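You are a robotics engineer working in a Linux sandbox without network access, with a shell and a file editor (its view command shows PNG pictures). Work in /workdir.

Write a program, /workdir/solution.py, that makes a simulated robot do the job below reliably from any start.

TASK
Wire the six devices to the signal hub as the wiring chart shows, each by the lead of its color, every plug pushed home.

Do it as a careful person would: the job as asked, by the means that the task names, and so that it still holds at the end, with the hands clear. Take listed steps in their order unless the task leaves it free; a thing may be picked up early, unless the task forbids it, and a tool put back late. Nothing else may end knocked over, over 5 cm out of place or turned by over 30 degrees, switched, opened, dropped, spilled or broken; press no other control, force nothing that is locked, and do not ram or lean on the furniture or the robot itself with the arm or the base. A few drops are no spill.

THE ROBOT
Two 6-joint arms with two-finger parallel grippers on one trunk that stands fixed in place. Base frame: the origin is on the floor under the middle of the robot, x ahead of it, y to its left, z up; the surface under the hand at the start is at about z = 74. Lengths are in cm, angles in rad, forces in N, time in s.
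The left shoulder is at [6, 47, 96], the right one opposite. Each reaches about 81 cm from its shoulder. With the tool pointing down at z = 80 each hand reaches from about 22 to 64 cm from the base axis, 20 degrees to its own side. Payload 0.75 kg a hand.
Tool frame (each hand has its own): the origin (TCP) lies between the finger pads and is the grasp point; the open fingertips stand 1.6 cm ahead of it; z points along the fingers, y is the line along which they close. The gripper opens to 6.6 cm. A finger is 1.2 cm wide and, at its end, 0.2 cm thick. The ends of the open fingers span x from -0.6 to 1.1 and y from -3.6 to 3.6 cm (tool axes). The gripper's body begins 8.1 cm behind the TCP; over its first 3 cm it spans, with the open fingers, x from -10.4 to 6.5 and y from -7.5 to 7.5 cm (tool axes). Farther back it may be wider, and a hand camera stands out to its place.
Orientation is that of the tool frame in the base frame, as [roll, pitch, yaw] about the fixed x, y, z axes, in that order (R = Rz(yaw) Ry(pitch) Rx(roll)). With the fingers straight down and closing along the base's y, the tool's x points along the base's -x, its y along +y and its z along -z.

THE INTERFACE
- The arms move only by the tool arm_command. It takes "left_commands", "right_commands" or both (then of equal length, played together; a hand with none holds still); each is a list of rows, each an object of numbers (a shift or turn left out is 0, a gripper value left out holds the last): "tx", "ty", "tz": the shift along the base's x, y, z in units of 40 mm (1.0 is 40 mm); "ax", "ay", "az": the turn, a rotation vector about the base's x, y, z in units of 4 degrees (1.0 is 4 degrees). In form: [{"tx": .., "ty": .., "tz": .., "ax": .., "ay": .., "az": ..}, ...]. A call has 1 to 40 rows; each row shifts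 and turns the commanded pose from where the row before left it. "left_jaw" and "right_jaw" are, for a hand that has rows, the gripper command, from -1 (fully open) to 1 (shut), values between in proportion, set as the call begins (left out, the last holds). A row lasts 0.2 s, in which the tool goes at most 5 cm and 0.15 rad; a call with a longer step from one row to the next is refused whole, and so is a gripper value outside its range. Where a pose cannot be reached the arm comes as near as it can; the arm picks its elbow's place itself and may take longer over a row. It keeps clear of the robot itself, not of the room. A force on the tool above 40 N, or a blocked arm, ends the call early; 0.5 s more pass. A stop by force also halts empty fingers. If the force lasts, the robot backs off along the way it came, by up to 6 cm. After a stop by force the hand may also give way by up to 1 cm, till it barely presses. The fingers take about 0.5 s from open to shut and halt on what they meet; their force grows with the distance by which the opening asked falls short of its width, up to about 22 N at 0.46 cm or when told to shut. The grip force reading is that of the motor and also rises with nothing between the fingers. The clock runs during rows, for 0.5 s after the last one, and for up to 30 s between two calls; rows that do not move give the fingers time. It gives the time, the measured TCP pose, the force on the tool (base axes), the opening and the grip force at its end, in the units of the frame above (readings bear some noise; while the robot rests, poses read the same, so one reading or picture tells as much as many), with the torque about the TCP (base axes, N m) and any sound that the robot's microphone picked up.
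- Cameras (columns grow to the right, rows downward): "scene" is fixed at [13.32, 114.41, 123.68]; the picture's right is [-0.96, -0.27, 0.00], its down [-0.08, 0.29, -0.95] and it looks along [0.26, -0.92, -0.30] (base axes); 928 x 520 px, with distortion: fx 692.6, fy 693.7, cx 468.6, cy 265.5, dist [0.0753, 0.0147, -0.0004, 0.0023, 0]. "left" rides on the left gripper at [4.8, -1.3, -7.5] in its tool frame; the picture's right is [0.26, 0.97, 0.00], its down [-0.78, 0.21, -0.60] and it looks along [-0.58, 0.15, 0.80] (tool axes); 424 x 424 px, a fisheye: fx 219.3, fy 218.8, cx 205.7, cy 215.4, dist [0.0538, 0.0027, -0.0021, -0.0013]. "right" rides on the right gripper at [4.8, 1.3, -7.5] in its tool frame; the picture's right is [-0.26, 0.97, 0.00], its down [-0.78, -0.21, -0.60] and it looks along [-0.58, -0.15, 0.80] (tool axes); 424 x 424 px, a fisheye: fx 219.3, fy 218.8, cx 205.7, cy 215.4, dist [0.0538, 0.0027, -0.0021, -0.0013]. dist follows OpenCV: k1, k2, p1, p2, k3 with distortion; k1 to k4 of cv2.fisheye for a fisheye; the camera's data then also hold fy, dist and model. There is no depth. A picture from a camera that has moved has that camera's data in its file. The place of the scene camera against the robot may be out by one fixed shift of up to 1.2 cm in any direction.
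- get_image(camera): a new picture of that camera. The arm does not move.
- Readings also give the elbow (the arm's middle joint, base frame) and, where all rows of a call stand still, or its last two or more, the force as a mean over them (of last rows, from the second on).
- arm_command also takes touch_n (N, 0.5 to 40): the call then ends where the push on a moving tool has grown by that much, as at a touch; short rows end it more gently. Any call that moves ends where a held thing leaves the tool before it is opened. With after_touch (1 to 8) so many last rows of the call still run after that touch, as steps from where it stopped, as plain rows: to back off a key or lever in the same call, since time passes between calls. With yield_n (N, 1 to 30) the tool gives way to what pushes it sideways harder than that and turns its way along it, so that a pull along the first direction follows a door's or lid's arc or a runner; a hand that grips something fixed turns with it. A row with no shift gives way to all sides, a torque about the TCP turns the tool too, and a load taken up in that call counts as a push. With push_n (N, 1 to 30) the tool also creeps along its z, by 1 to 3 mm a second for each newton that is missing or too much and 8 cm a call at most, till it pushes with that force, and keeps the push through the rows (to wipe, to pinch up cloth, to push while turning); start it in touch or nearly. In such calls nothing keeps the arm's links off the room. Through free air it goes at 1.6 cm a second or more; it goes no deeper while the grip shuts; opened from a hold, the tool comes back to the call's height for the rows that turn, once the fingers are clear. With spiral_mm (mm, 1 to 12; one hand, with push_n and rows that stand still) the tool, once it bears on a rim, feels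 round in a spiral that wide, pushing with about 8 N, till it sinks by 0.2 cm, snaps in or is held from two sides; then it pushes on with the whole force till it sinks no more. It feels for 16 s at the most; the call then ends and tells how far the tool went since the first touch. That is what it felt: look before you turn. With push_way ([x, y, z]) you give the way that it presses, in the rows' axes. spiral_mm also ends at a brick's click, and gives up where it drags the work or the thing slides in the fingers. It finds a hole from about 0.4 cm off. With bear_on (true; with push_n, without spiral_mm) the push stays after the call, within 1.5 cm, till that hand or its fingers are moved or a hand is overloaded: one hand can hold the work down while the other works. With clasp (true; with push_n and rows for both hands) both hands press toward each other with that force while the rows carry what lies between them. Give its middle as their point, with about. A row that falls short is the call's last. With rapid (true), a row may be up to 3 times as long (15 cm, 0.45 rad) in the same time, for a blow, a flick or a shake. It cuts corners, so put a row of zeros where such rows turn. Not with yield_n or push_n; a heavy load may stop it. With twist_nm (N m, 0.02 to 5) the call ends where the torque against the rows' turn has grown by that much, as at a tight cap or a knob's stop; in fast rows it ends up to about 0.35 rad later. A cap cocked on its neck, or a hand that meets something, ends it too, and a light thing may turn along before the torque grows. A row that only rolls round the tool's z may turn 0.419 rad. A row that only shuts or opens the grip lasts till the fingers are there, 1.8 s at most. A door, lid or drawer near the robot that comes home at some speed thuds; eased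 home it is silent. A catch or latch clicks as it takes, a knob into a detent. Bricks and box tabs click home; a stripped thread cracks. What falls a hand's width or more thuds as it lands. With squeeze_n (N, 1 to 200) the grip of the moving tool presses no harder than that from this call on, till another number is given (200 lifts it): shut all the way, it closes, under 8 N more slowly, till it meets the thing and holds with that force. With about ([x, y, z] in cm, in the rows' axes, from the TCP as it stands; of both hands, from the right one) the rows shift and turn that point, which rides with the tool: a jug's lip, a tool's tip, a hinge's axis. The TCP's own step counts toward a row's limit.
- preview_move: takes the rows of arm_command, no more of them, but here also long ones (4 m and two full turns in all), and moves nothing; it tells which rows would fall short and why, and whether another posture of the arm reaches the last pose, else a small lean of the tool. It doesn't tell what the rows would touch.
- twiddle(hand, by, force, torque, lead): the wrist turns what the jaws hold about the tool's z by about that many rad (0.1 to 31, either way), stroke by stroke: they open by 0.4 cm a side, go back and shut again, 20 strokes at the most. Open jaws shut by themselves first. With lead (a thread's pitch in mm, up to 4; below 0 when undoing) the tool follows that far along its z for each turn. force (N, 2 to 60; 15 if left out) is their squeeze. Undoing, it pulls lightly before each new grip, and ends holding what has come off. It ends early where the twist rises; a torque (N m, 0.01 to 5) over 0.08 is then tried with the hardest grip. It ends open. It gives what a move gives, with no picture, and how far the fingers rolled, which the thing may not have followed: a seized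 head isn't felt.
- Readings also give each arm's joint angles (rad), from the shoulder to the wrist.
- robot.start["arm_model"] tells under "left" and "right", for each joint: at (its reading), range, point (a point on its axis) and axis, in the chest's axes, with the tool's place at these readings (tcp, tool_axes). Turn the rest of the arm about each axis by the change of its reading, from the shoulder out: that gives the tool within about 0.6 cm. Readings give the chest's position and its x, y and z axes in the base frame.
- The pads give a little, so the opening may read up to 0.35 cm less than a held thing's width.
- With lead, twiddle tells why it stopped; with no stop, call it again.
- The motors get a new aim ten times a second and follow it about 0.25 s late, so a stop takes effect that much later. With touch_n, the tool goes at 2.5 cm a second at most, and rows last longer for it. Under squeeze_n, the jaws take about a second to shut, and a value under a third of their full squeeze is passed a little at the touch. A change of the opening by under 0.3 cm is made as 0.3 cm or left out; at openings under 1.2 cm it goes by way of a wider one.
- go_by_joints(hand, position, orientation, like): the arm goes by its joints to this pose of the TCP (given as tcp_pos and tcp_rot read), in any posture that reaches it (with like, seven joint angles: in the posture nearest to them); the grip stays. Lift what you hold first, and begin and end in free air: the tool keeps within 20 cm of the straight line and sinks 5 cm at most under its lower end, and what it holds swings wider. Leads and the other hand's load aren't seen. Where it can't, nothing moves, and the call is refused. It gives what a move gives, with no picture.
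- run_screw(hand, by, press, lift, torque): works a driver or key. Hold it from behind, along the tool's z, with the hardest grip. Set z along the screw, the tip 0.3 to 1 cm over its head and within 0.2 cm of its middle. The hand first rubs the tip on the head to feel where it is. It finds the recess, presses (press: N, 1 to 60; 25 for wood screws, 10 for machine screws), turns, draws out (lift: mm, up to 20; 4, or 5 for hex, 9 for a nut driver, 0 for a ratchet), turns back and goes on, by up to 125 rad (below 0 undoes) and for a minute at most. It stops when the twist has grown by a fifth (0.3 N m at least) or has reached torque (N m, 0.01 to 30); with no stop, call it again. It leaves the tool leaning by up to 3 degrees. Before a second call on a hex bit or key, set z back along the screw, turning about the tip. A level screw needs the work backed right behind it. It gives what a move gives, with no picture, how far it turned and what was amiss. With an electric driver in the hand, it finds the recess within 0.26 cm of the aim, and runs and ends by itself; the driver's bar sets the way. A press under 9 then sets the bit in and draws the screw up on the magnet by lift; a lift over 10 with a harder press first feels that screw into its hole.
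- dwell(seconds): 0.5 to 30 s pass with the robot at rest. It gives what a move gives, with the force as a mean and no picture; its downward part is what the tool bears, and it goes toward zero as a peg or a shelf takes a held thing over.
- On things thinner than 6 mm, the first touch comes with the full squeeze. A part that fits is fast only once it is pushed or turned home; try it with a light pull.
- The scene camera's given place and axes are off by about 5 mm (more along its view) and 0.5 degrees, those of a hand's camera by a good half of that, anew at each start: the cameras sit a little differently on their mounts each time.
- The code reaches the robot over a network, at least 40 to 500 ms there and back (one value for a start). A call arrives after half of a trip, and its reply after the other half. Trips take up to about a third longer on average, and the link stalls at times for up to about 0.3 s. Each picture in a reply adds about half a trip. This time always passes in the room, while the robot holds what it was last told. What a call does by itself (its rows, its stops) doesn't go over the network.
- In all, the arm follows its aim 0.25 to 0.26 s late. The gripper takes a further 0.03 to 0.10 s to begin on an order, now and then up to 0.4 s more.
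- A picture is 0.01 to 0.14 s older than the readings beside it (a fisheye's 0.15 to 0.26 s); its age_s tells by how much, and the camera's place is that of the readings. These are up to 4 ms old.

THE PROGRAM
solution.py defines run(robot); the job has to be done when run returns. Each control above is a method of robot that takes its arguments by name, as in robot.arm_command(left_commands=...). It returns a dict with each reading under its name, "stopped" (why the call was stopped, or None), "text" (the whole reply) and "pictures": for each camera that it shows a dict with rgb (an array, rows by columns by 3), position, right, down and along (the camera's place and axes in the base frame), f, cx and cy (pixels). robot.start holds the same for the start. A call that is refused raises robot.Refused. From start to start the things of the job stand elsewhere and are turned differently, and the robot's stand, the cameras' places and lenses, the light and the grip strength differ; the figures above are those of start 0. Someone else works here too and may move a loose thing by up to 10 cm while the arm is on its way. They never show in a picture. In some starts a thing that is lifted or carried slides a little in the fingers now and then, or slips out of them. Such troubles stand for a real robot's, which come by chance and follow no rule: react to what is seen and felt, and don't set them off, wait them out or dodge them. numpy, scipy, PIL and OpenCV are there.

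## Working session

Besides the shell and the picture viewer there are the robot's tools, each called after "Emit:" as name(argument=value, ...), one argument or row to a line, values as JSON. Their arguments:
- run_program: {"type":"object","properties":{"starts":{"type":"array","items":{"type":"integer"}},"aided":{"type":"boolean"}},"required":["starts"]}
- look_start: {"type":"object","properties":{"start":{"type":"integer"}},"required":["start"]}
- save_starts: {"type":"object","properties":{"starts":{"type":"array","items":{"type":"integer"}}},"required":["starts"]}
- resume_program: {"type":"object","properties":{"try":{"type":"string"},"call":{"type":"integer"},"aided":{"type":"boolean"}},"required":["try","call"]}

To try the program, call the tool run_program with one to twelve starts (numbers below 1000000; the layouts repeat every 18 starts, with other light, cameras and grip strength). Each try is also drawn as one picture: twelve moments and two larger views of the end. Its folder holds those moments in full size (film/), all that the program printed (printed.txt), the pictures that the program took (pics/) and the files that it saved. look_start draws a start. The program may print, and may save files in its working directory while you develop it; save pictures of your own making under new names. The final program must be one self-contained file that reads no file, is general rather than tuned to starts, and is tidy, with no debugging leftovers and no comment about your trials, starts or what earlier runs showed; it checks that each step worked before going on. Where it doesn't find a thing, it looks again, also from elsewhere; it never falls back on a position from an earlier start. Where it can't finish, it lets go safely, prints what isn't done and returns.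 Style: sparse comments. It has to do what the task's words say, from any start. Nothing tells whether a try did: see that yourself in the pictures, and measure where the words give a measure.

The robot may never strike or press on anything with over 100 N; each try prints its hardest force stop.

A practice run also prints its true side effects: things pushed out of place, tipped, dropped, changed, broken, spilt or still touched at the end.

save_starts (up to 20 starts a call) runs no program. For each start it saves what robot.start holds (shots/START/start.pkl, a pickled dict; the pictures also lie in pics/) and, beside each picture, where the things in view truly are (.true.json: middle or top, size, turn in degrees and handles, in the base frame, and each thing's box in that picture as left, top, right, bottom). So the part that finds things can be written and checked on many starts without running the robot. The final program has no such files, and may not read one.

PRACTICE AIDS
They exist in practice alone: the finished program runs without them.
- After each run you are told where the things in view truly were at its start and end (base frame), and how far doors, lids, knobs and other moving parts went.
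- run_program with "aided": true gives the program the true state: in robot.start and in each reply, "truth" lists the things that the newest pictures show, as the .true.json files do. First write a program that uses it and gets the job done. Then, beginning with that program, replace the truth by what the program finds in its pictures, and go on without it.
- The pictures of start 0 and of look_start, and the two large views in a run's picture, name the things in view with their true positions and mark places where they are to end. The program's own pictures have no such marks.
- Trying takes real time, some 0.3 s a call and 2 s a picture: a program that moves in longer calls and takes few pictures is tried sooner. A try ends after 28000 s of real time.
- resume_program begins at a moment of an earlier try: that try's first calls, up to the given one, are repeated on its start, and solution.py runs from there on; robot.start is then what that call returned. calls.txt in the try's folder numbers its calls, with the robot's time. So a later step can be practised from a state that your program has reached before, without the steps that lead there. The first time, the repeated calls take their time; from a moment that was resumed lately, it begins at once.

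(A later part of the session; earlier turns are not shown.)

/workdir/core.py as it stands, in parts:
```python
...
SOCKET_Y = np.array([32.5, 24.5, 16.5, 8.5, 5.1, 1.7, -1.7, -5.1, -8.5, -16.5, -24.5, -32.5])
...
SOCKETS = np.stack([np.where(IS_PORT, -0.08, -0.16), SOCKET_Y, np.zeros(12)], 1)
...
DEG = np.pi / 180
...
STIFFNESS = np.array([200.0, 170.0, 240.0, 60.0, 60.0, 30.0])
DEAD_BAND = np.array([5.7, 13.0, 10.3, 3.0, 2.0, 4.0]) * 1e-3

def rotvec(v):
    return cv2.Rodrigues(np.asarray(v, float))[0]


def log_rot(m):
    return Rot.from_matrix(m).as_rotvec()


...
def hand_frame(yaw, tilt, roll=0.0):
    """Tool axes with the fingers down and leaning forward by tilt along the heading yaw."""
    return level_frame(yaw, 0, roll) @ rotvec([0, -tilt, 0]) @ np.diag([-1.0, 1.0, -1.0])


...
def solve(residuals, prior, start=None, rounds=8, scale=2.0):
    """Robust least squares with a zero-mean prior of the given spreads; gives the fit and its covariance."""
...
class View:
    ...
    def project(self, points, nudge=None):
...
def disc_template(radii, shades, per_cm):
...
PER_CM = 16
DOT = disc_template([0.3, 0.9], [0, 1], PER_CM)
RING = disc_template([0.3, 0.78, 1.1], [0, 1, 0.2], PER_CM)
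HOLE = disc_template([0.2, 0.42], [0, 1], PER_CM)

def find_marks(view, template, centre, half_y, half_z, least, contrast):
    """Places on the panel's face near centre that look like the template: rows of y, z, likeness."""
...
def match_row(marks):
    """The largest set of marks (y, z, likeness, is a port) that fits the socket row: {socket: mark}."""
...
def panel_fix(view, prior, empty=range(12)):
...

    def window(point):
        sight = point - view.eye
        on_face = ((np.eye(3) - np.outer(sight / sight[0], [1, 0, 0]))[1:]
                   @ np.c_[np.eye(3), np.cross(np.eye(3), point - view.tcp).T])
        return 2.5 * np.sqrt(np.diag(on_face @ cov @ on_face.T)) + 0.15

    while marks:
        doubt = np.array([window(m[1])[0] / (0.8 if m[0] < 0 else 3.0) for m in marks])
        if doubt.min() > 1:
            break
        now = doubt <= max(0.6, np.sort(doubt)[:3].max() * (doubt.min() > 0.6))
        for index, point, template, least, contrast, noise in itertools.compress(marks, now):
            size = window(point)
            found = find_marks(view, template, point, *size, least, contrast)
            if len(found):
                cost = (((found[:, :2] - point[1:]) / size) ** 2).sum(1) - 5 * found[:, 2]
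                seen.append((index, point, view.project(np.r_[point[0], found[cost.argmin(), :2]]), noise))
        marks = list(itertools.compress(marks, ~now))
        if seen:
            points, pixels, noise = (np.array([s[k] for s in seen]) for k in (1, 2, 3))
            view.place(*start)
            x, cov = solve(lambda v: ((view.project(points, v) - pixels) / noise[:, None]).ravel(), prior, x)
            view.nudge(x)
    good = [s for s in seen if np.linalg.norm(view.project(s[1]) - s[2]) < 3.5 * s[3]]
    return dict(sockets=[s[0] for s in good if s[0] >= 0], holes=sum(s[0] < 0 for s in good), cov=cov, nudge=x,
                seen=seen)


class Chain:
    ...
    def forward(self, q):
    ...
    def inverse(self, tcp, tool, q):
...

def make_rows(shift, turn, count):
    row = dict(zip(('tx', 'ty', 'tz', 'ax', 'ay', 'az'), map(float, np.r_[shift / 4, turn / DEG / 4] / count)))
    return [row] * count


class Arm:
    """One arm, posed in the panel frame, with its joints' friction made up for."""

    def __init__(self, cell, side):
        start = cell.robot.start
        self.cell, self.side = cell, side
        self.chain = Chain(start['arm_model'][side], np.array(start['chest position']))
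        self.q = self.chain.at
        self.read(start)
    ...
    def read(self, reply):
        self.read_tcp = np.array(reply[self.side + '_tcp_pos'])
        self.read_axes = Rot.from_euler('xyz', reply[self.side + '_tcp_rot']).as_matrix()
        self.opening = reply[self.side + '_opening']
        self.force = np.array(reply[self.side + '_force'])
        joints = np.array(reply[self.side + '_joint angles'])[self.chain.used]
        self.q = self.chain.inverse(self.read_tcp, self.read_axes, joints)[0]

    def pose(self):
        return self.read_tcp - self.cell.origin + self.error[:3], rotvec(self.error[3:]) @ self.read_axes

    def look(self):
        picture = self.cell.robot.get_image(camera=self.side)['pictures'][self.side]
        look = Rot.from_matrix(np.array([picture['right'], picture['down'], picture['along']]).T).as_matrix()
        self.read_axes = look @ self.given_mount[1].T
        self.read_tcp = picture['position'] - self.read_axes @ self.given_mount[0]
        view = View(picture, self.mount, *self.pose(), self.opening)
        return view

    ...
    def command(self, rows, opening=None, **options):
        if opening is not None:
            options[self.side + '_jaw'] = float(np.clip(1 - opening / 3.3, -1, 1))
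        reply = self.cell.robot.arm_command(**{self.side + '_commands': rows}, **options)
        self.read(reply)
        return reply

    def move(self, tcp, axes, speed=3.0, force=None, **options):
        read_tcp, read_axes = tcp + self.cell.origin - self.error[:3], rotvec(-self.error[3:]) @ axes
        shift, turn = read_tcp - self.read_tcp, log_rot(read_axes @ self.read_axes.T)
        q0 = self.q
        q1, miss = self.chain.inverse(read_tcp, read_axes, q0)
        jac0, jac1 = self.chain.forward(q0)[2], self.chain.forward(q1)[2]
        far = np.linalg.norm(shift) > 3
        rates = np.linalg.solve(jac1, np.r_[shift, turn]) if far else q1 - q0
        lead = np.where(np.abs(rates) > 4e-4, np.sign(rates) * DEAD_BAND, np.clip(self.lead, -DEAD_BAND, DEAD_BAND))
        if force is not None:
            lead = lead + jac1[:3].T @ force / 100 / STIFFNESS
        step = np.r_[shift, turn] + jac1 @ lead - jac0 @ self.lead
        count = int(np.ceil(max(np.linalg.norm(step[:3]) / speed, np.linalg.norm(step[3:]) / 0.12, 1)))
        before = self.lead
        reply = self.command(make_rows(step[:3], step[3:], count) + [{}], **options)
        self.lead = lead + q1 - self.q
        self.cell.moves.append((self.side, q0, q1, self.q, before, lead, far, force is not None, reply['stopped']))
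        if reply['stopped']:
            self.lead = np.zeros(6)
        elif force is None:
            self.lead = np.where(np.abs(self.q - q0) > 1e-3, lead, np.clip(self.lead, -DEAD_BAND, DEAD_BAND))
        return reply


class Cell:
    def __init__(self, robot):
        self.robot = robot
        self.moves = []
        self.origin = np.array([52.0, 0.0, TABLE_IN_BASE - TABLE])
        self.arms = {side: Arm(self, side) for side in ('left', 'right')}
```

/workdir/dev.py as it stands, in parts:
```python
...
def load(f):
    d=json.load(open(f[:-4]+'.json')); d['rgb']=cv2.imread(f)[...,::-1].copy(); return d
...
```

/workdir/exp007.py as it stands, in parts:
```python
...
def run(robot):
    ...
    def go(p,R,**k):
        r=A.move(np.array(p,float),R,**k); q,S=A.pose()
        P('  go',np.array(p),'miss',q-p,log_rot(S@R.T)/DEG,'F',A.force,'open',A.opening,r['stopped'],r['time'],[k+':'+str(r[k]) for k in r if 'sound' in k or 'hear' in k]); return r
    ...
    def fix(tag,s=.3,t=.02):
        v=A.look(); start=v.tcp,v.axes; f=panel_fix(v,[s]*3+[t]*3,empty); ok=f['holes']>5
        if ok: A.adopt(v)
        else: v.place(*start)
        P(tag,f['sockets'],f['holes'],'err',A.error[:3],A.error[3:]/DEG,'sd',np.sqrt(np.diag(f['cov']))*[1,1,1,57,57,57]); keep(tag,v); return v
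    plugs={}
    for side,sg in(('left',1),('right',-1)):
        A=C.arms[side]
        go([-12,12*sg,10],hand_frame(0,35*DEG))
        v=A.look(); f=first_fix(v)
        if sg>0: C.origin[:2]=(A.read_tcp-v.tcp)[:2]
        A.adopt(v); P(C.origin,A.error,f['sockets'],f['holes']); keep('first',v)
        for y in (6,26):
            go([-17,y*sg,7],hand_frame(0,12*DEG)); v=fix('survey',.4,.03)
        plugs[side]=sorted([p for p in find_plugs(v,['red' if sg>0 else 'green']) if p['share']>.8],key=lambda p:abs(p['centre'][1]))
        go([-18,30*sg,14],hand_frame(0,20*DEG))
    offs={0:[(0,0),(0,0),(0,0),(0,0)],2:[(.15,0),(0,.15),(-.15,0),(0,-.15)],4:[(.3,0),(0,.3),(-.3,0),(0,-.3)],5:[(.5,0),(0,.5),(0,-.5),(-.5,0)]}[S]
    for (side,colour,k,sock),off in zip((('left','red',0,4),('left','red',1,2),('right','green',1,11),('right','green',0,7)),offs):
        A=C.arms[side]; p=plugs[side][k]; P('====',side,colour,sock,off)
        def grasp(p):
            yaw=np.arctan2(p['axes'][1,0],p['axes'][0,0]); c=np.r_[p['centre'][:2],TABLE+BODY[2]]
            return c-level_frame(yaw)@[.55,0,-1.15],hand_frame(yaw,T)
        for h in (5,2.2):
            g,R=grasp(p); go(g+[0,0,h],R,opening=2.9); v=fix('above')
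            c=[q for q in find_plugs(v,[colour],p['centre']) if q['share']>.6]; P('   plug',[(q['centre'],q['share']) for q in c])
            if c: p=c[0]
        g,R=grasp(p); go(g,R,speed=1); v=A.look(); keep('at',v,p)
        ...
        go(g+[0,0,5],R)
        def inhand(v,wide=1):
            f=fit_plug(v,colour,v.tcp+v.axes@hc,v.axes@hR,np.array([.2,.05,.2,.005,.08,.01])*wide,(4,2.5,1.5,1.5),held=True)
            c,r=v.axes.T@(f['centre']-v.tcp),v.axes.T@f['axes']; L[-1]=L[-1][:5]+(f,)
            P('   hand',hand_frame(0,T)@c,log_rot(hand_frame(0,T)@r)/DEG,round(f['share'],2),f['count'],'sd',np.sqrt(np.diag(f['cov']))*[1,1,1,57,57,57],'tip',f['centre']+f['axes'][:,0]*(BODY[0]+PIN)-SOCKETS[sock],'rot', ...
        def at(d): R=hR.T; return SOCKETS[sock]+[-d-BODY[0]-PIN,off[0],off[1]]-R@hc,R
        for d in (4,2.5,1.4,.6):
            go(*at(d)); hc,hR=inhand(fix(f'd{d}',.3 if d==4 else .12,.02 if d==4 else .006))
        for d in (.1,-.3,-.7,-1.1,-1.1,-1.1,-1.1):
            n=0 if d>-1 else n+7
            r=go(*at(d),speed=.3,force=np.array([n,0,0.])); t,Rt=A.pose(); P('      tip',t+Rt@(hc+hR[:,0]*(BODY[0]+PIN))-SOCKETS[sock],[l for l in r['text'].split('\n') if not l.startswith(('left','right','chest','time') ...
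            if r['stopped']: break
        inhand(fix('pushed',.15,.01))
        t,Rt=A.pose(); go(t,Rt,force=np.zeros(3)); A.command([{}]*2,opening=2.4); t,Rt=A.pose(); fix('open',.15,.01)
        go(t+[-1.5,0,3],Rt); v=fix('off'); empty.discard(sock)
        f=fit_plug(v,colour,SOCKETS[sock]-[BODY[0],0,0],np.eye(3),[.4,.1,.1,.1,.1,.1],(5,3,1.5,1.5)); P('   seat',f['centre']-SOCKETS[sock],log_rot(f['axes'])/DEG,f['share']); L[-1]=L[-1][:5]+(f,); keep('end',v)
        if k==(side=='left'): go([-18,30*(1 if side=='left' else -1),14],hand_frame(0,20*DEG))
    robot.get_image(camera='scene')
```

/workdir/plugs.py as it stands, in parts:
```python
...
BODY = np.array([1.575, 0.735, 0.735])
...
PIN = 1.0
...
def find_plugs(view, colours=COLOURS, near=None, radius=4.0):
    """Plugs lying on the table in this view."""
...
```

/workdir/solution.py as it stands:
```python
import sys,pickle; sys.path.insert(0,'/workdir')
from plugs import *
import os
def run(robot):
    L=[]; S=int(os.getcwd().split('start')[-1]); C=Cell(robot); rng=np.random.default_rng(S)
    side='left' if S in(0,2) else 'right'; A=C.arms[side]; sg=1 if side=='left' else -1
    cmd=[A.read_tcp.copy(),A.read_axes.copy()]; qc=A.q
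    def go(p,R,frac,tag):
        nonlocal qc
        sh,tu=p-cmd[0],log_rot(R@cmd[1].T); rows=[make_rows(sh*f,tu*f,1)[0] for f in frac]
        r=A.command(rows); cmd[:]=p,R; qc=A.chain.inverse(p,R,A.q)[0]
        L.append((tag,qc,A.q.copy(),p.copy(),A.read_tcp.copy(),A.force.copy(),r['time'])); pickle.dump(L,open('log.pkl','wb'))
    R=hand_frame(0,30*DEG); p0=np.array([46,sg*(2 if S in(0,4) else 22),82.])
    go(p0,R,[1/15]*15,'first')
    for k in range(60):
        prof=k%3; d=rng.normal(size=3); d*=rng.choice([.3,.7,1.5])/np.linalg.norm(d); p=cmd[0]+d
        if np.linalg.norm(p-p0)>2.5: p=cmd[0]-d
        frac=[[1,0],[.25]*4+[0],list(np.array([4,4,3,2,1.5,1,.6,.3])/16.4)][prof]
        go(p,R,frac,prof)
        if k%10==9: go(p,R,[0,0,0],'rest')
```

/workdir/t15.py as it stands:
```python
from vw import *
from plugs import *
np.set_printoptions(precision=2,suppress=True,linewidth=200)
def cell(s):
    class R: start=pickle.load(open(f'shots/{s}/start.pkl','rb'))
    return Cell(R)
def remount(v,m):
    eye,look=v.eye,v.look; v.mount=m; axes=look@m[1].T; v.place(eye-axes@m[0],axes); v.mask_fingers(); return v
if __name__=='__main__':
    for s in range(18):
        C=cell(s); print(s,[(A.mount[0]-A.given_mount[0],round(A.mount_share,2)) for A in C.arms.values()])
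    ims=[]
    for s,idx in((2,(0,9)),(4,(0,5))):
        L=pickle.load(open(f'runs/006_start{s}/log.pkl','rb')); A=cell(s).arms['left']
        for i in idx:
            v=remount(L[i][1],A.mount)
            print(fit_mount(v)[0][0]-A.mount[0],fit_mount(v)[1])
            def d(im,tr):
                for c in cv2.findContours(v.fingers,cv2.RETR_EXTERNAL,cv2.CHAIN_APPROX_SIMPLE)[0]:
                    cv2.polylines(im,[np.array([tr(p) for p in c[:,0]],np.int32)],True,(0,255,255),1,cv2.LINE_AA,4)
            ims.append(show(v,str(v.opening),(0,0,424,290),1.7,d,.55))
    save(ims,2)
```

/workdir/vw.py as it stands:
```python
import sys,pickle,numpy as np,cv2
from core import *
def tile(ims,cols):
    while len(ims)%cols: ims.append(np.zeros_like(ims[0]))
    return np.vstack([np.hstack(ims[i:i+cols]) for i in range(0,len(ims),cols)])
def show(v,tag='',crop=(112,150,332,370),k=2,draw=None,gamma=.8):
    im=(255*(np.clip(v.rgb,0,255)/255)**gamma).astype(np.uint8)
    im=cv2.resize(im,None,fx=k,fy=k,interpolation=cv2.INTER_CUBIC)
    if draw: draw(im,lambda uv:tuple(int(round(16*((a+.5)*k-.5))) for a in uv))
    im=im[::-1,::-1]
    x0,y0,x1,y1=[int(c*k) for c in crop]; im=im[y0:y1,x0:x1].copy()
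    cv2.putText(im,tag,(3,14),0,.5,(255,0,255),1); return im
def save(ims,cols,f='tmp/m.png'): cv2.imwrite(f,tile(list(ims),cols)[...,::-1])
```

View /workdir/tmp/m.png

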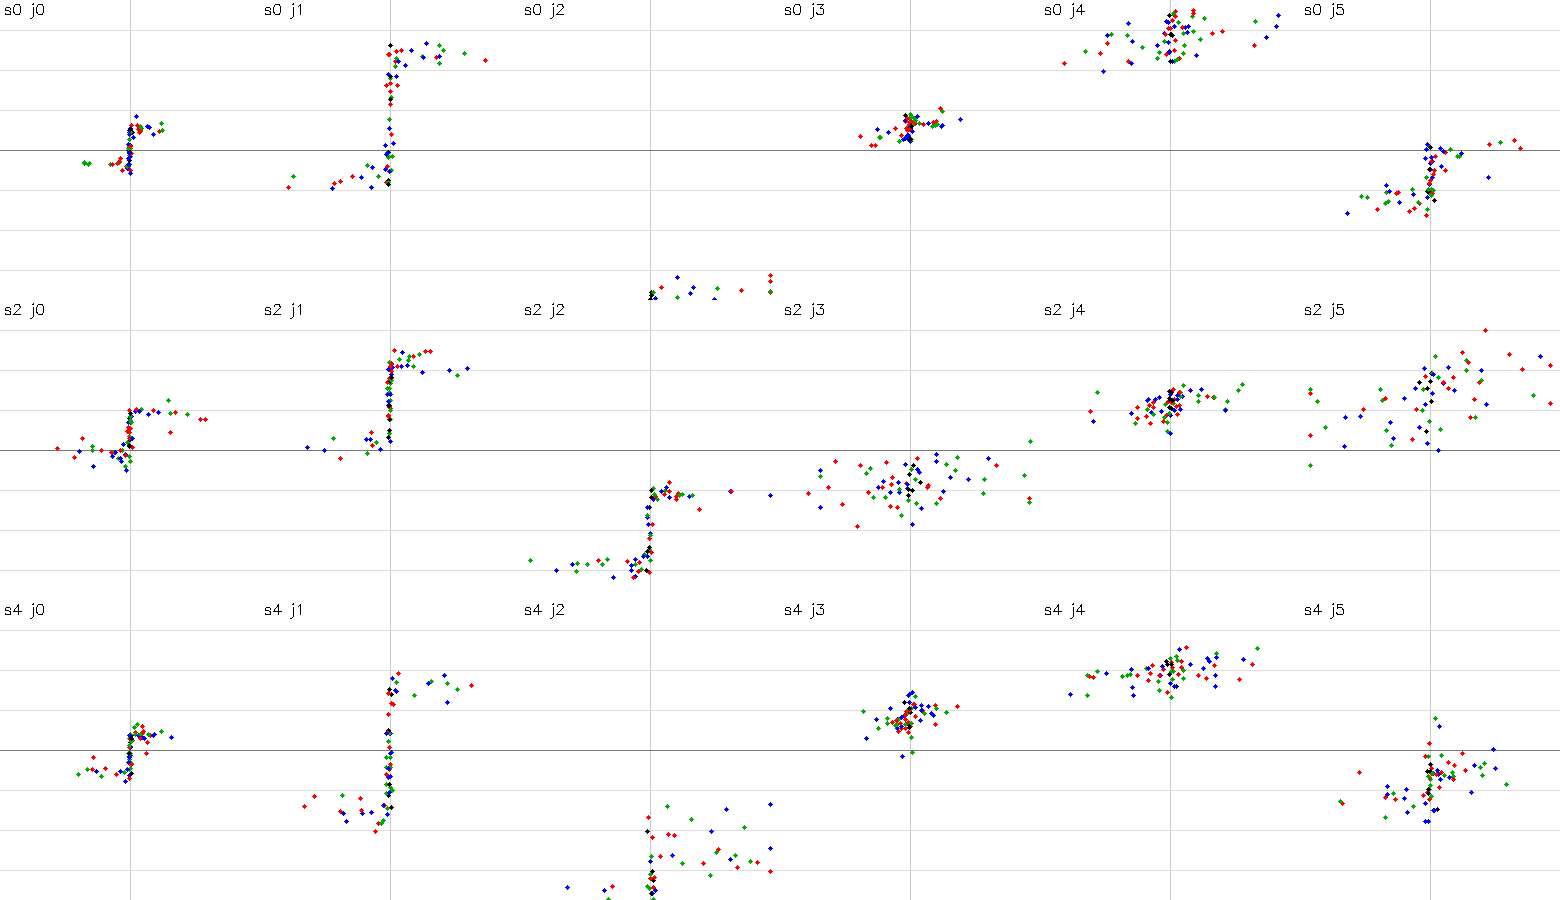

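```bash
cd /workdir && cat > t21.py <<'E'
from t15 import *
from scipy.optimize import least_squares
np.set_printoptions(precision=3,suppress=True,linewidth=200)
for s,side in ((0,'left'),(2,'left'),(4,'right')):
    L=pickle.load(open(f'runs/008_start{s}/log.pkl','rb')); ch=cell(s).arms[side].chain
    c=np.array([l[1] for l in L]); q=np.array([l[2] for l in L]); J=np.array([ch.forward(x)[2][:3] for x in q])
    P=np.array([l[3] for l in L]); Pm=P-P.mean(0)
    def pred(z,lin):
        sag=z[:6]+(Pm@z[12:].reshape(3,6) if lin else 0); u=c-sag
        return np.clip(q[:-1],u[1:]-np.abs(z[6:12]),u[1:]+np.abs(z[6:12]))
    for lin in (0,1):
        z=np.r_[(c-q).mean(0),DEAD_BAND,np.zeros(18*lin)]
        z=least_squares(lambda z:(pred(z,lin)-q[1:]).ravel()*1e3,z,loss='soft_l1',x_scale=1e-3).x
        e=pred(z,lin)-q[1:]; ec=np.einsum('nij,nj->ni',J[1:],e)
        print(s,lin,'sag',z[:6]*1e3,'d',z[6:12]*1e3,'jres',e.std(0)*1e3,'cart',ec.std(0))
    r=[k for k in range(len(L)) if L[k][0]=='rest']; print('rest',np.array([L[k][4]-L[k-1][4] for k in r]).std(0),np.array([q[k]-q[k-1] for k in r]).std(0)*1e3)
    print('cart c-q mean',np.mean([l[3]-l[4] for l in L],0))
E
python t21.py
```

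```text
0 0 sag [  0.79    7.97  -45.843   5.107  27.876  -6.417] d [ 4.544 15.664  9.876  2.017  3.372  6.179] jres [0.765 1.528 3.591 1.093 2.832 1.884] cart [0.058 0.064 0.102]
0 1 sag [  0.751   7.978 -46.283   5.05   28.555  -6.624] d [ 4.572 15.329  8.452  2.381  2.113  6.234] jres [0.721 1.443 2.726 0.949 2.581 1.484] cart [0.041 0.043 0.068]
rest [0.015 0.017 0.008] [0.45  0.528 1.006 1.021 0.48  1.108]
cart c-q mean [ 0.431 -0.558  0.903]
2 0 sag [  4.188  11.605 -20.052  -7.973  11.305  12.82 ] d [ 5.141 10.439  9.008  1.947  2.117  5.829] jres [1.405 1.312 1.288 3.885 2.055 4.766] cart [0.045 0.043 0.055]
2 1 sag [  4.128  11.828 -20.108  -8.679  11.33   13.07 ] d [ 5.051 10.971  8.865  1.582  1.921  5.304] jres [1.331 1.206 1.18  3.069 1.998 4.141] cart [0.045 0.04  0.05 ]
rest [0.018 0.016 0.017] [0.265 0.398 0.915 2.108 0.66  2.152]
cart c-q mean [ 0.383 -0.274 -0.062]
4 0 sag [ -0.902   0.503 -33.784   8.479  19.917  -8.844] d [ 4.726 15.739  8.951  2.105  1.58   4.091] jres [1.086 1.66  4.563 2.114 2.277 3.215] cart [0.071 0.074 0.103]
4 1 sag [ -0.845   0.177 -33.615   8.612  19.477  -8.427] d [ 4.968 15.025  8.316  2.435  1.409  4.341] jres [1.003 1.596 3.619 1.742 1.886 2.658] cart [0.06  0.063 0.073]
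rest [0.02  0.012 0.014] [0.351 0.574 1.25  0.996 1.59  1.597]
cart c-q mean [0.348 0.497 1.072]
```

```bash
cd /workdir && python - <<'E'
s=open('core.py').read()
s=s.replace("np.array([5.7, 13.0, 10.3, 3.0, 2.0, 4.0]) * 1e-3","np.array([4.8, 0.0, 8.7, 2.2, 2.0, 5.3]) * 1e-3\nSHOULDER_BAND_PER_CM = 0.28e-3")
a=s.index("def make_rows"); b=s.index("class Arm")
s=s[:a]+'''def make_rows(step, shares):
    return [dict(zip(('tx', 'ty', 'tz', 'ax', 'ay', 'az'), map(float, share * step / ([4] * 3 + [4 * DEG] * 3))))
            for share in shares]


def eased(step, speed):
    """Rows that slow down at the end, so that the soft joints do not swing past."""
    length = max(np.linalg.norm(step[:3]), speed / 0.12 * np.linalg.norm(step[3:]), 1e-6)
    pieces = []
    while sum(pieces) < length:
        pieces.append(min(0.25 * 2 ** len(pieces), speed))
    return make_rows(step, np.array(pieces[::-1]) / sum(pieces))


'''+s[b:]
a=s.index("    def move("); b=s.index("class Cell")
s=s[:a]+'''    def dead_band(self, tcp, axes):
        wrist = tcp - 20 * axes[:, 2] - self.chain.points[1]
        return DEAD_BAND + np.eye(6)[1] * SHOULDER_BAND_PER_CM * np.hypot(*wrist[:2])

    def move(self, tcp, axes, speed=3.0, force=None, **options):
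        read_tcp, read_axes = tcp + self.cell.origin - self.error[:3], rotvec(-self.error[3:]) @ axes
        step = np.r_[read_tcp - self.read_tcp, log_rot(read_axes @ self.read_axes.T)]
        q0 = self.chain.inverse(self.read_tcp, self.read_axes, self.q)[0]
        q1, miss = self.chain.inverse(read_tcp, read_axes, q0)
        jac0, jac1 = self.chain.forward(q0)[2], self.chain.forward(q1)[2]
        band = self.dead_band(read_tcp, read_axes)
        far = np.linalg.norm(step[:3]) > 3
        rates = np.linalg.solve(jac1, step) if far else q1 - q0
        lead = np.where(np.abs(rates) > 4e-4, np.sign(rates) * band, np.clip(self.lead, -band, band))
        if force is not None:
            lead = lead + jac1[:3].T @ force / 100 / STIFFNESS
        before = self.lead
        reply = self.command(eased(step + jac1 @ lead - jac0 @ self.lead, speed), **options)
        self.cell.moves.append((self.side, q0, q1, self.q, before, lead, far, force is not None, reply['stopped']))
        if reply['stopped']:
            self.lead = np.zeros(6)
        elif force is None:
            trust = np.where(np.abs(self.q - q0) > 1.5e-3, 0.0 if far else 0.4, 1.0)
            self.lead = np.clip(lead + trust * (q1 - self.q), -band - 2e-3, band + 2e-3)
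        else:
            self.lead = lead + q1 - self.q
        return reply


'''+s[b:]
open('core.py','w').write(s)
E
ls runs/007_start2/pics; cat > t22.py <<'E'
from t15 import *
import json,glob
from PIL import Image
ims=[]
for s in (2,5):
    f=sorted(glob.glob(f'runs/007_start{s}/pics/*left.png'))[-1]; p=json.load(open(f[:-3]+'json')); p['rgb']=np.array(Image.open(f))[...,:3]
    p={k:(np.array(v) if isinstance(v,list) else v) for k,v in p.items()}
    C=cell(s); A=C.arms['left']
    class RR: get_image=staticmethod(lambda camera:{'pictures':{'left':p}})
    C.robot=RR; v=A.look()
    marks=np.vstack([np.c_[m,np.full(len(m),k)] for k,m in enumerate(find_marks(v,t,np.zeros(3),50,11,.68,25) for t in(DOT,RING))]); print(marks,match_row(marks))
    def d(im,tr):
        for c in cv2.findContours(v.fingers,cv2.RETR_EXTERNAL,cv2.CHAIN_APPROX_SIMPLE)[0]:
            cv2.polylines(im,[np.array([tr(p) for p in c[:,0]],np.int32)],True,(0,255,255),1,cv2.LINE_AA,4)
    ims.append(show(v,'',(0,100,424,380),1.7,d))
save(ims,2)
E
rm tmp/m.png; python t22.py
```

```text
000_left.json
000_left.png
000_right.json
000_right.png
000_scene.json
000_scene.png
002_left.json
002_left.png
[[28.52  0.25  0.94  0.  ]
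 [12.67  0.08  0.95  0.  ]
 [-1.88 -0.02  0.92  1.  ]
 [-5.22 -0.06  0.92  1.  ]
 [-8.55 -0.09  0.9   1.  ]] {5: 2, 6: 3, 7: np.int64(4), 2: np.int64(1), 0: np.int64(0)}
[[ 18.92   2.14   0.96   0.  ]
 [ 11.42   1.63   0.97   0.  ]
 [ -3.1    0.7    0.91   1.  ]
 [ -6.56   0.47   0.91   1.  ]
 [-10.08   0.23   0.9    1.  ]] {0: 0, 1: 1, 3: np.int64(2), 4: np.int64(3), 5: np.int64(4)}
```

View /workdir/tmp/m.png

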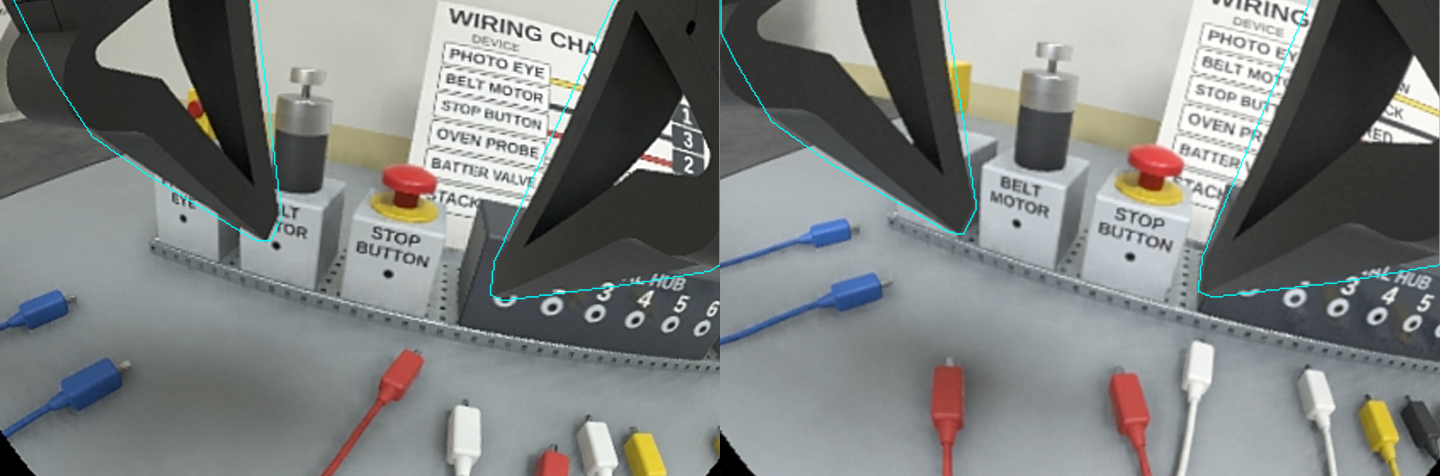

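```bash
cd /workdir && python - <<'E'
s=open('core.py').read()
s=s.replace("HOLE = disc","EYE = disc_template([0.3, 0.55], [0, 1], PER_CM)\nHOLE = disc",1)
s=s.replace("""            found = find_marks(view, template, point, *size, least, contrast)
""","""            found = find_marks(view, EYE if index >= 0 and size.max() < 0.7 else template, point, *size, least, contrast)
""")
s=s.replace("""        doubt = np.array([window(m[1])[0] / (0.8 if m[0] < 0 else 3.0) for m in marks])""","""        doubt = np.array([window(m[1])[0] / (0.8 if m[0] < 0 else 3.0) for m in marks])""")
s=s.replace("""        for index, point, template, least, contrast, noise in itertools.compress(marks, now):
            size = window(point)""","""        for n in np.flatnonzero(now):
            index, point, template, least, contrast, noise = marks[n]
            size = window(point)""")
s=s.replace("""                seen.append((index, point, view.project(np.r_[point[0], found[cost.argmin(), :2]]), noise))
""","""                seen.append((index, point, view.project(np.r_[point[0], found[cost.argmin(), :2]]), noise))
            elif index >= 0 and size.max() >= 0.7 and least > 0.7:
                marks[n], now[n] = (index, point, template, 0.7, contrast, noise), False
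""")
s=s.replace("""        doubt = np.array([window(m[1])[0] / (0.8 if m[0] < 0 else 3.0) for m in marks])""","""        doubt = np.array([window(m[1])[0] / (0.8 if m[3] <= 0.7 else 3.0) for m in marks])""")
open('core.py','w').write(s)
s=open('exp007.py').read()
s=s.replace("go([-12,12*sg,10],hand_frame(0,35*DEG))","go([-13,10*sg,11],hand_frame(0,45*DEG))")
a=s.index("        for y in (6,26):"); b=s.index("    offs=")
s=s[:a]+"        go([-18,30*sg,14],hand_frame(0,20*DEG))\n"+s[b:]
s=s.replace("A=C.arms[side]; p=plugs[side][k]; P('====',side,colour,sock,off)","""A=C.arms[side]; P('====',side,colour,sock,off); c=[]
        for y in ((14,24,4) if side=='left' else (-30,-20,-38)):
            go([-17,y,8],hand_frame(0,18*DEG),opening=6.6); v=fix('survey',.4,.03)
            c=sorted([p for p in find_plugs(v,[colour]) if p['share']>.8],key=lambda p:abs(p['centre'][1]-SOCKET_Y[sock]))
            if c: break
        if not c: continue
        p=c[0]""")
a=s.index("        for d in (.1,-.3"); b=s.index("        inhand(fix('pushed'")
s=s[:a]+"""        def rep(r): t,Rt=A.pose(); P('      tip',t+Rt@(hc+hR[:,0]*(BODY[0]+PIN))-SOCKETS[sock],A.force,r['time'],r['stopped'],[l for l in r['text'].split('\\n') if not l.startswith(('left_','right_','chest','time','left joints'))])
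        rep(go(*at(.05)))
        rep(A.command([{}]*3,push_n=16,spiral_mm=6,push_way=[1,0,0]))
"""+s[b:]
s=s.replace("t,Rt=A.pose(); go(t,Rt,force=np.zeros(3)); A.command","rep(A.command([{}]*2)); A.command").replace("if k==(side=='left'):","if sock in(2,7):")
open('solution.py','w').write(s)
E
```

```text
(no output)
```

Emit:
run_program(
  starts=[0,2,4,5],
)

```text
start 0: the program ran to its end; ended at 190 s after 113 calls; force stops 2, the hardest at 40 N; side effects: none; picture: runs/009_start0/film.png
truly, at the start (base frame, cm): yellow lead middle [27.2, -10.6, 74.4]; yellow plug middle [38.4, -4.9, 74.7], turned -86.0 degrees; yellow plug middle [39.9, -13.1, 74.7], turned -81.0 degrees; black lead middle [31.7, -27.6, 74.3]; black plug middle [41.6, -19.6, 74.7], turned -70.0 degrees; black plug middle [44.4, -27.1, 74.7], turned -70.0 degrees; red lead middle [33.2, 19.4, 74.3]; red plug middle [45.7, 17.6, 74.7], turned -117.0 degrees; red plug middle [42.1, 10.4, 74.7], turned -117.0 degrees; white lead middle [33.8, -3.9, 74.3]; white plug middle [46.4, -1.5, 74.7], turned -97.0 degrees; white plug middle [45.0, -9.4, 74.7], turned -92.0 degrees; blue lead middle [35.6, 33.9, 74.3]; blue plug middle [48.3, 34.1, 74.7], turned -108.0 degrees; blue plug middle [45.8, 26.4, 74.7], turned -108.0 degrees; green lead middle [34.6, -37.2, 74.3]
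truly, at the end (base frame, cm): yellow lead middle [27.2, -10.6, 74.4]; yellow plug middle [38.4, -4.9, 74.7], turned -86.0 degrees; yellow plug middle [39.9, -13.1, 74.7], turned -81.0 degrees; black lead middle [31.7, -27.6, 74.3]; black plug middle [41.6, -19.6, 74.7], turned -70.0 degrees; black plug middle [44.4, -27.1, 74.7], turned -70.0 degrees; red lead middle [38.4, 6.7, 76.0]; red plug middle [50.4, 12.5, 78.4], turned -89.0 degrees; red plug middle [49.8, 1.1, 78.3], turned -89.0 degrees; white lead middle [33.8, -3.9, 74.3]; white plug middle [46.4, -1.5, 74.7], turned -97.0 degrees; white plug middle [45.0, -9.4, 74.7], turned -92.0 degrees; blue lead middle [35.6, 33.9, 74.3]; blue plug middle [48.3, 34.1, 74.7], turned -108.0 degrees; blue plug middle [45.8, 26.4, 74.7], turned -108.0 degrees; green lead middle [37.1, -38.1, 75.4]

start 2: the program ran to its end; ended at 153 s after 113 calls; force stops 1, the hardest at 49 N; side effects: none; picture: runs/009_start2/film.png
truly, at the start (base frame, cm): yellow lead middle [30.8, -8.9, 74.3]; yellow plug middle [42.9, -4.9, 74.7], turned -90.0 degrees; yellow plug middle [42.9, -12.9, 74.7], turned -90.0 degrees; black lead middle [25.9, -21.9, 74.3]; black plug middle [38.4, -19.8, 74.7], turned -100.0 degrees; black plug middle [37.2, -27.6, 74.7], turned -103.0 degrees; red lead middle [32.9, 10.0, 74.3]; red plug middle [47.0, 10.2, 74.7], turned -109.0 degrees; red plug middle [41.2, 1.7, 74.7], turned -103.0 degrees; white lead middle [31.5, 2.4, 74.4]; white plug middle [43.5, 6.3, 74.7], turned -90.0 degrees; white plug middle [43.6, -1.7, 74.7], turned -90.0 degrees; blue lead middle [28.6, 33.3, 74.3]; blue plug middle [41.3, 33.2, 74.7], turned -109.0 degrees; blue plug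 middle [38.8, 25.6, 74.7], turned -109.0 degrees; green lead middle [30.9, -24.8, 74.4]
truly, at the end (base frame, cm): yellow lead middle [30.8, -8.9, 74.3]; yellow plug middle [42.9, -4.9, 74.7], turned -90.0 degrees; yellow plug middle [42.9, -12.9, 74.7], turned -90.0 degrees; black lead middle [26.0, -21.8, 74.3]; black plug middle [38.4, -19.8, 74.7], turned -100.0 degrees; black plug middle [37.3, -27.5, 74.7], turned -103.0 degrees; red lead middle [39.8, 7.9, 76.2]; red plug middle [49.9, 1.2, 78.4], turned -93.0 degrees; red plug middle [50.4, 12.5, 78.5], turned -89.0 degrees; white lead middle [31.6, 2.6, 74.5]; white plug middle [43.6, 6.4, 74.8], turned -94.0 degrees; white plug middle [43.6, -1.7, 74.7], turned -90.0 degrees; blue lead middle [28.6, 33.3, 74.3]; blue plug middle [41.3, 33.2, 74.7], turned -109.0 degrees; blue plug middle [38.8, 25.6, 74.7], turned -109.0 degrees; green lead middle [38.1, -20.9, 75.6]

start 4: the program ran to its end; ended at 133 s after 115 calls; force stops 3, the hardest at 44 N; side effects: none; picture: runs/009_start4/film.png
truly, at the start (base frame, cm): yellow lead middle [32.5, -5.2, 74.4]; yellow plug middle [45.0, -7.3, 74.7], turned -118.0 degrees; yellow plug middle [41.3, -14.4, 74.7], turned -116.0 degrees; black lead middle [35.3, -13.8, 74.3]; black plug middle [47.8, -14.7, 74.7], turned -115.0 degrees; black plug middle [45.0, -22.3, 74.7], turned -112.0 degrees; red lead middle [34.1, 17.4, 74.3]; red plug middle [46.8, 18.5, 74.7], turned -103.0 degrees; red plug middle [44.9, 10.8, 74.7], turned -103.0 degrees; white lead middle [33.4, 10.7, 74.4]; white plug middle [44.1, 15.8, 74.7], turned -92.0 degrees; white plug middle [46.6, 6.8, 74.7], turned -88.0 degrees; blue lead middle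 [26.2, 31.3, 74.3]; blue plug middle [38.8, 32.5, 74.7], turned -103.0 degrees; blue plug middle [37.0, 24.7, 74.7], turned -103.0 degrees; green lead middle [26.5, -29.9, 74.3]
truly, at the end (base frame, cm): yellow lead middle [32.5, -5.2, 74.4]; yellow plug middle [45.0, -7.3, 74.7], turned -118.0 degrees; yellow plug middle [41.3, -14.4, 74.7], turned -116.0 degrees; black lead middle [35.3, -13.8, 74.3]; black plug middle [47.8, -14.7, 74.7], turned -115.0 degrees; black plug middle [45.0, -22.3, 74.7], turned -112.0 degrees; red lead middle [38.5, 6.9, 76.1]; red plug middle [50.4, 12.5, 78.5], turned -90.0 degrees; red plug middle [49.9, 1.1, 78.4], turned -90.0 degrees; white lead middle [34.2, 6.9, 74.5]; white plug middle [44.4, 15.2, 74.7], turned -64.0 degrees; white plug middle [46.7, 6.7, 74.7], turned -78.0 degrees; blue lead middle [26.2, 31.3, 74.3]; blue plug middle [37.0, 24.7, 74.7], turned -103.0 degrees; green lead middle [39.2, -19.9, 75.1]; green plug middle [49.8, -9.1, 78.3], turned -91.0 degrees

start 5: the program ran to its end; ended at 191 s after 113 calls; force stops 1, the hardest at 40 N; side effects: none; picture: runs/009_start5/film.png
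truly, at the start (base frame, cm): yellow lead middle [33.8, -10.5, 74.3]; yellow plug middle [45.5, -5.7, 74.7], turned -86.0 degrees; yellow plug middle [46.1, -13.7, 74.7], turned -86.0 degrees; black lead middle [34.5, -15.2, 74.4]; black plug middle [45.9, -9.7, 74.7], turned -83.0 degrees; black plug middle [46.9, -17.6, 74.7], turned -83.0 degrees; red lead middle [31.2, 9.4, 74.4]; red plug middle [40.4, 18.7, 74.7], turned -61.0 degrees; red plug middle [43.8, 10.2, 74.7], turned -66.0 degrees; white lead middle [35.5, 2.8, 74.4]; white plug middle [47.7, 6.6, 74.7], turned -93.0 degrees; white plug middle [47.4, -1.4, 74.7], turned -87.0 degrees; blue lead middle [35.2, 37.4, 74.3]; blue plug middle [47.7, 35.1, 74.7], turned -119.0 degrees; blue plug middle [43.9, 28.1, 74.7], turned -119.0 degrees; green lead middle [33.9, -42.5, 74.3]
truly, at the end (base frame, cm): yellow lead middle [33.8, -10.5, 74.3]; yellow plug middle [45.5, -5.7, 74.7], turned -86.0 degrees; yellow plug middle [46.1, -13.7, 74.7], turned -86.0 degrees; black lead middle [34.5, -15.2, 74.4]; black plug middle [45.9, -9.7, 74.7], turned -83.0 degrees; black plug middle [46.9, -17.6, 74.7], turned -83.0 degrees; red lead middle [39.9, 5.3, 75.1]; red plug middle [50.4, 1.1, 78.5], turned -91.0 degrees; red plug middle [49.9, 12.7, 74.7], turned -55.0 degrees; white lead middle [36.1, 3.4, 74.5]; white plug middle [48.8, 6.5, 74.7], turned -91.0 degrees; white plug middle [47.4, -1.4, 74.7], turned -88.0 degrees; blue lead middle [35.2, 37.4, 74.3]; blue plug middle [47.7, 35.1, 74.7], turned -119.0 degrees; blue plug middle [43.9, 28.1, 74.7], turned -119.0 degrees; green lead middle [33.9, -42.5, 74.3]
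```

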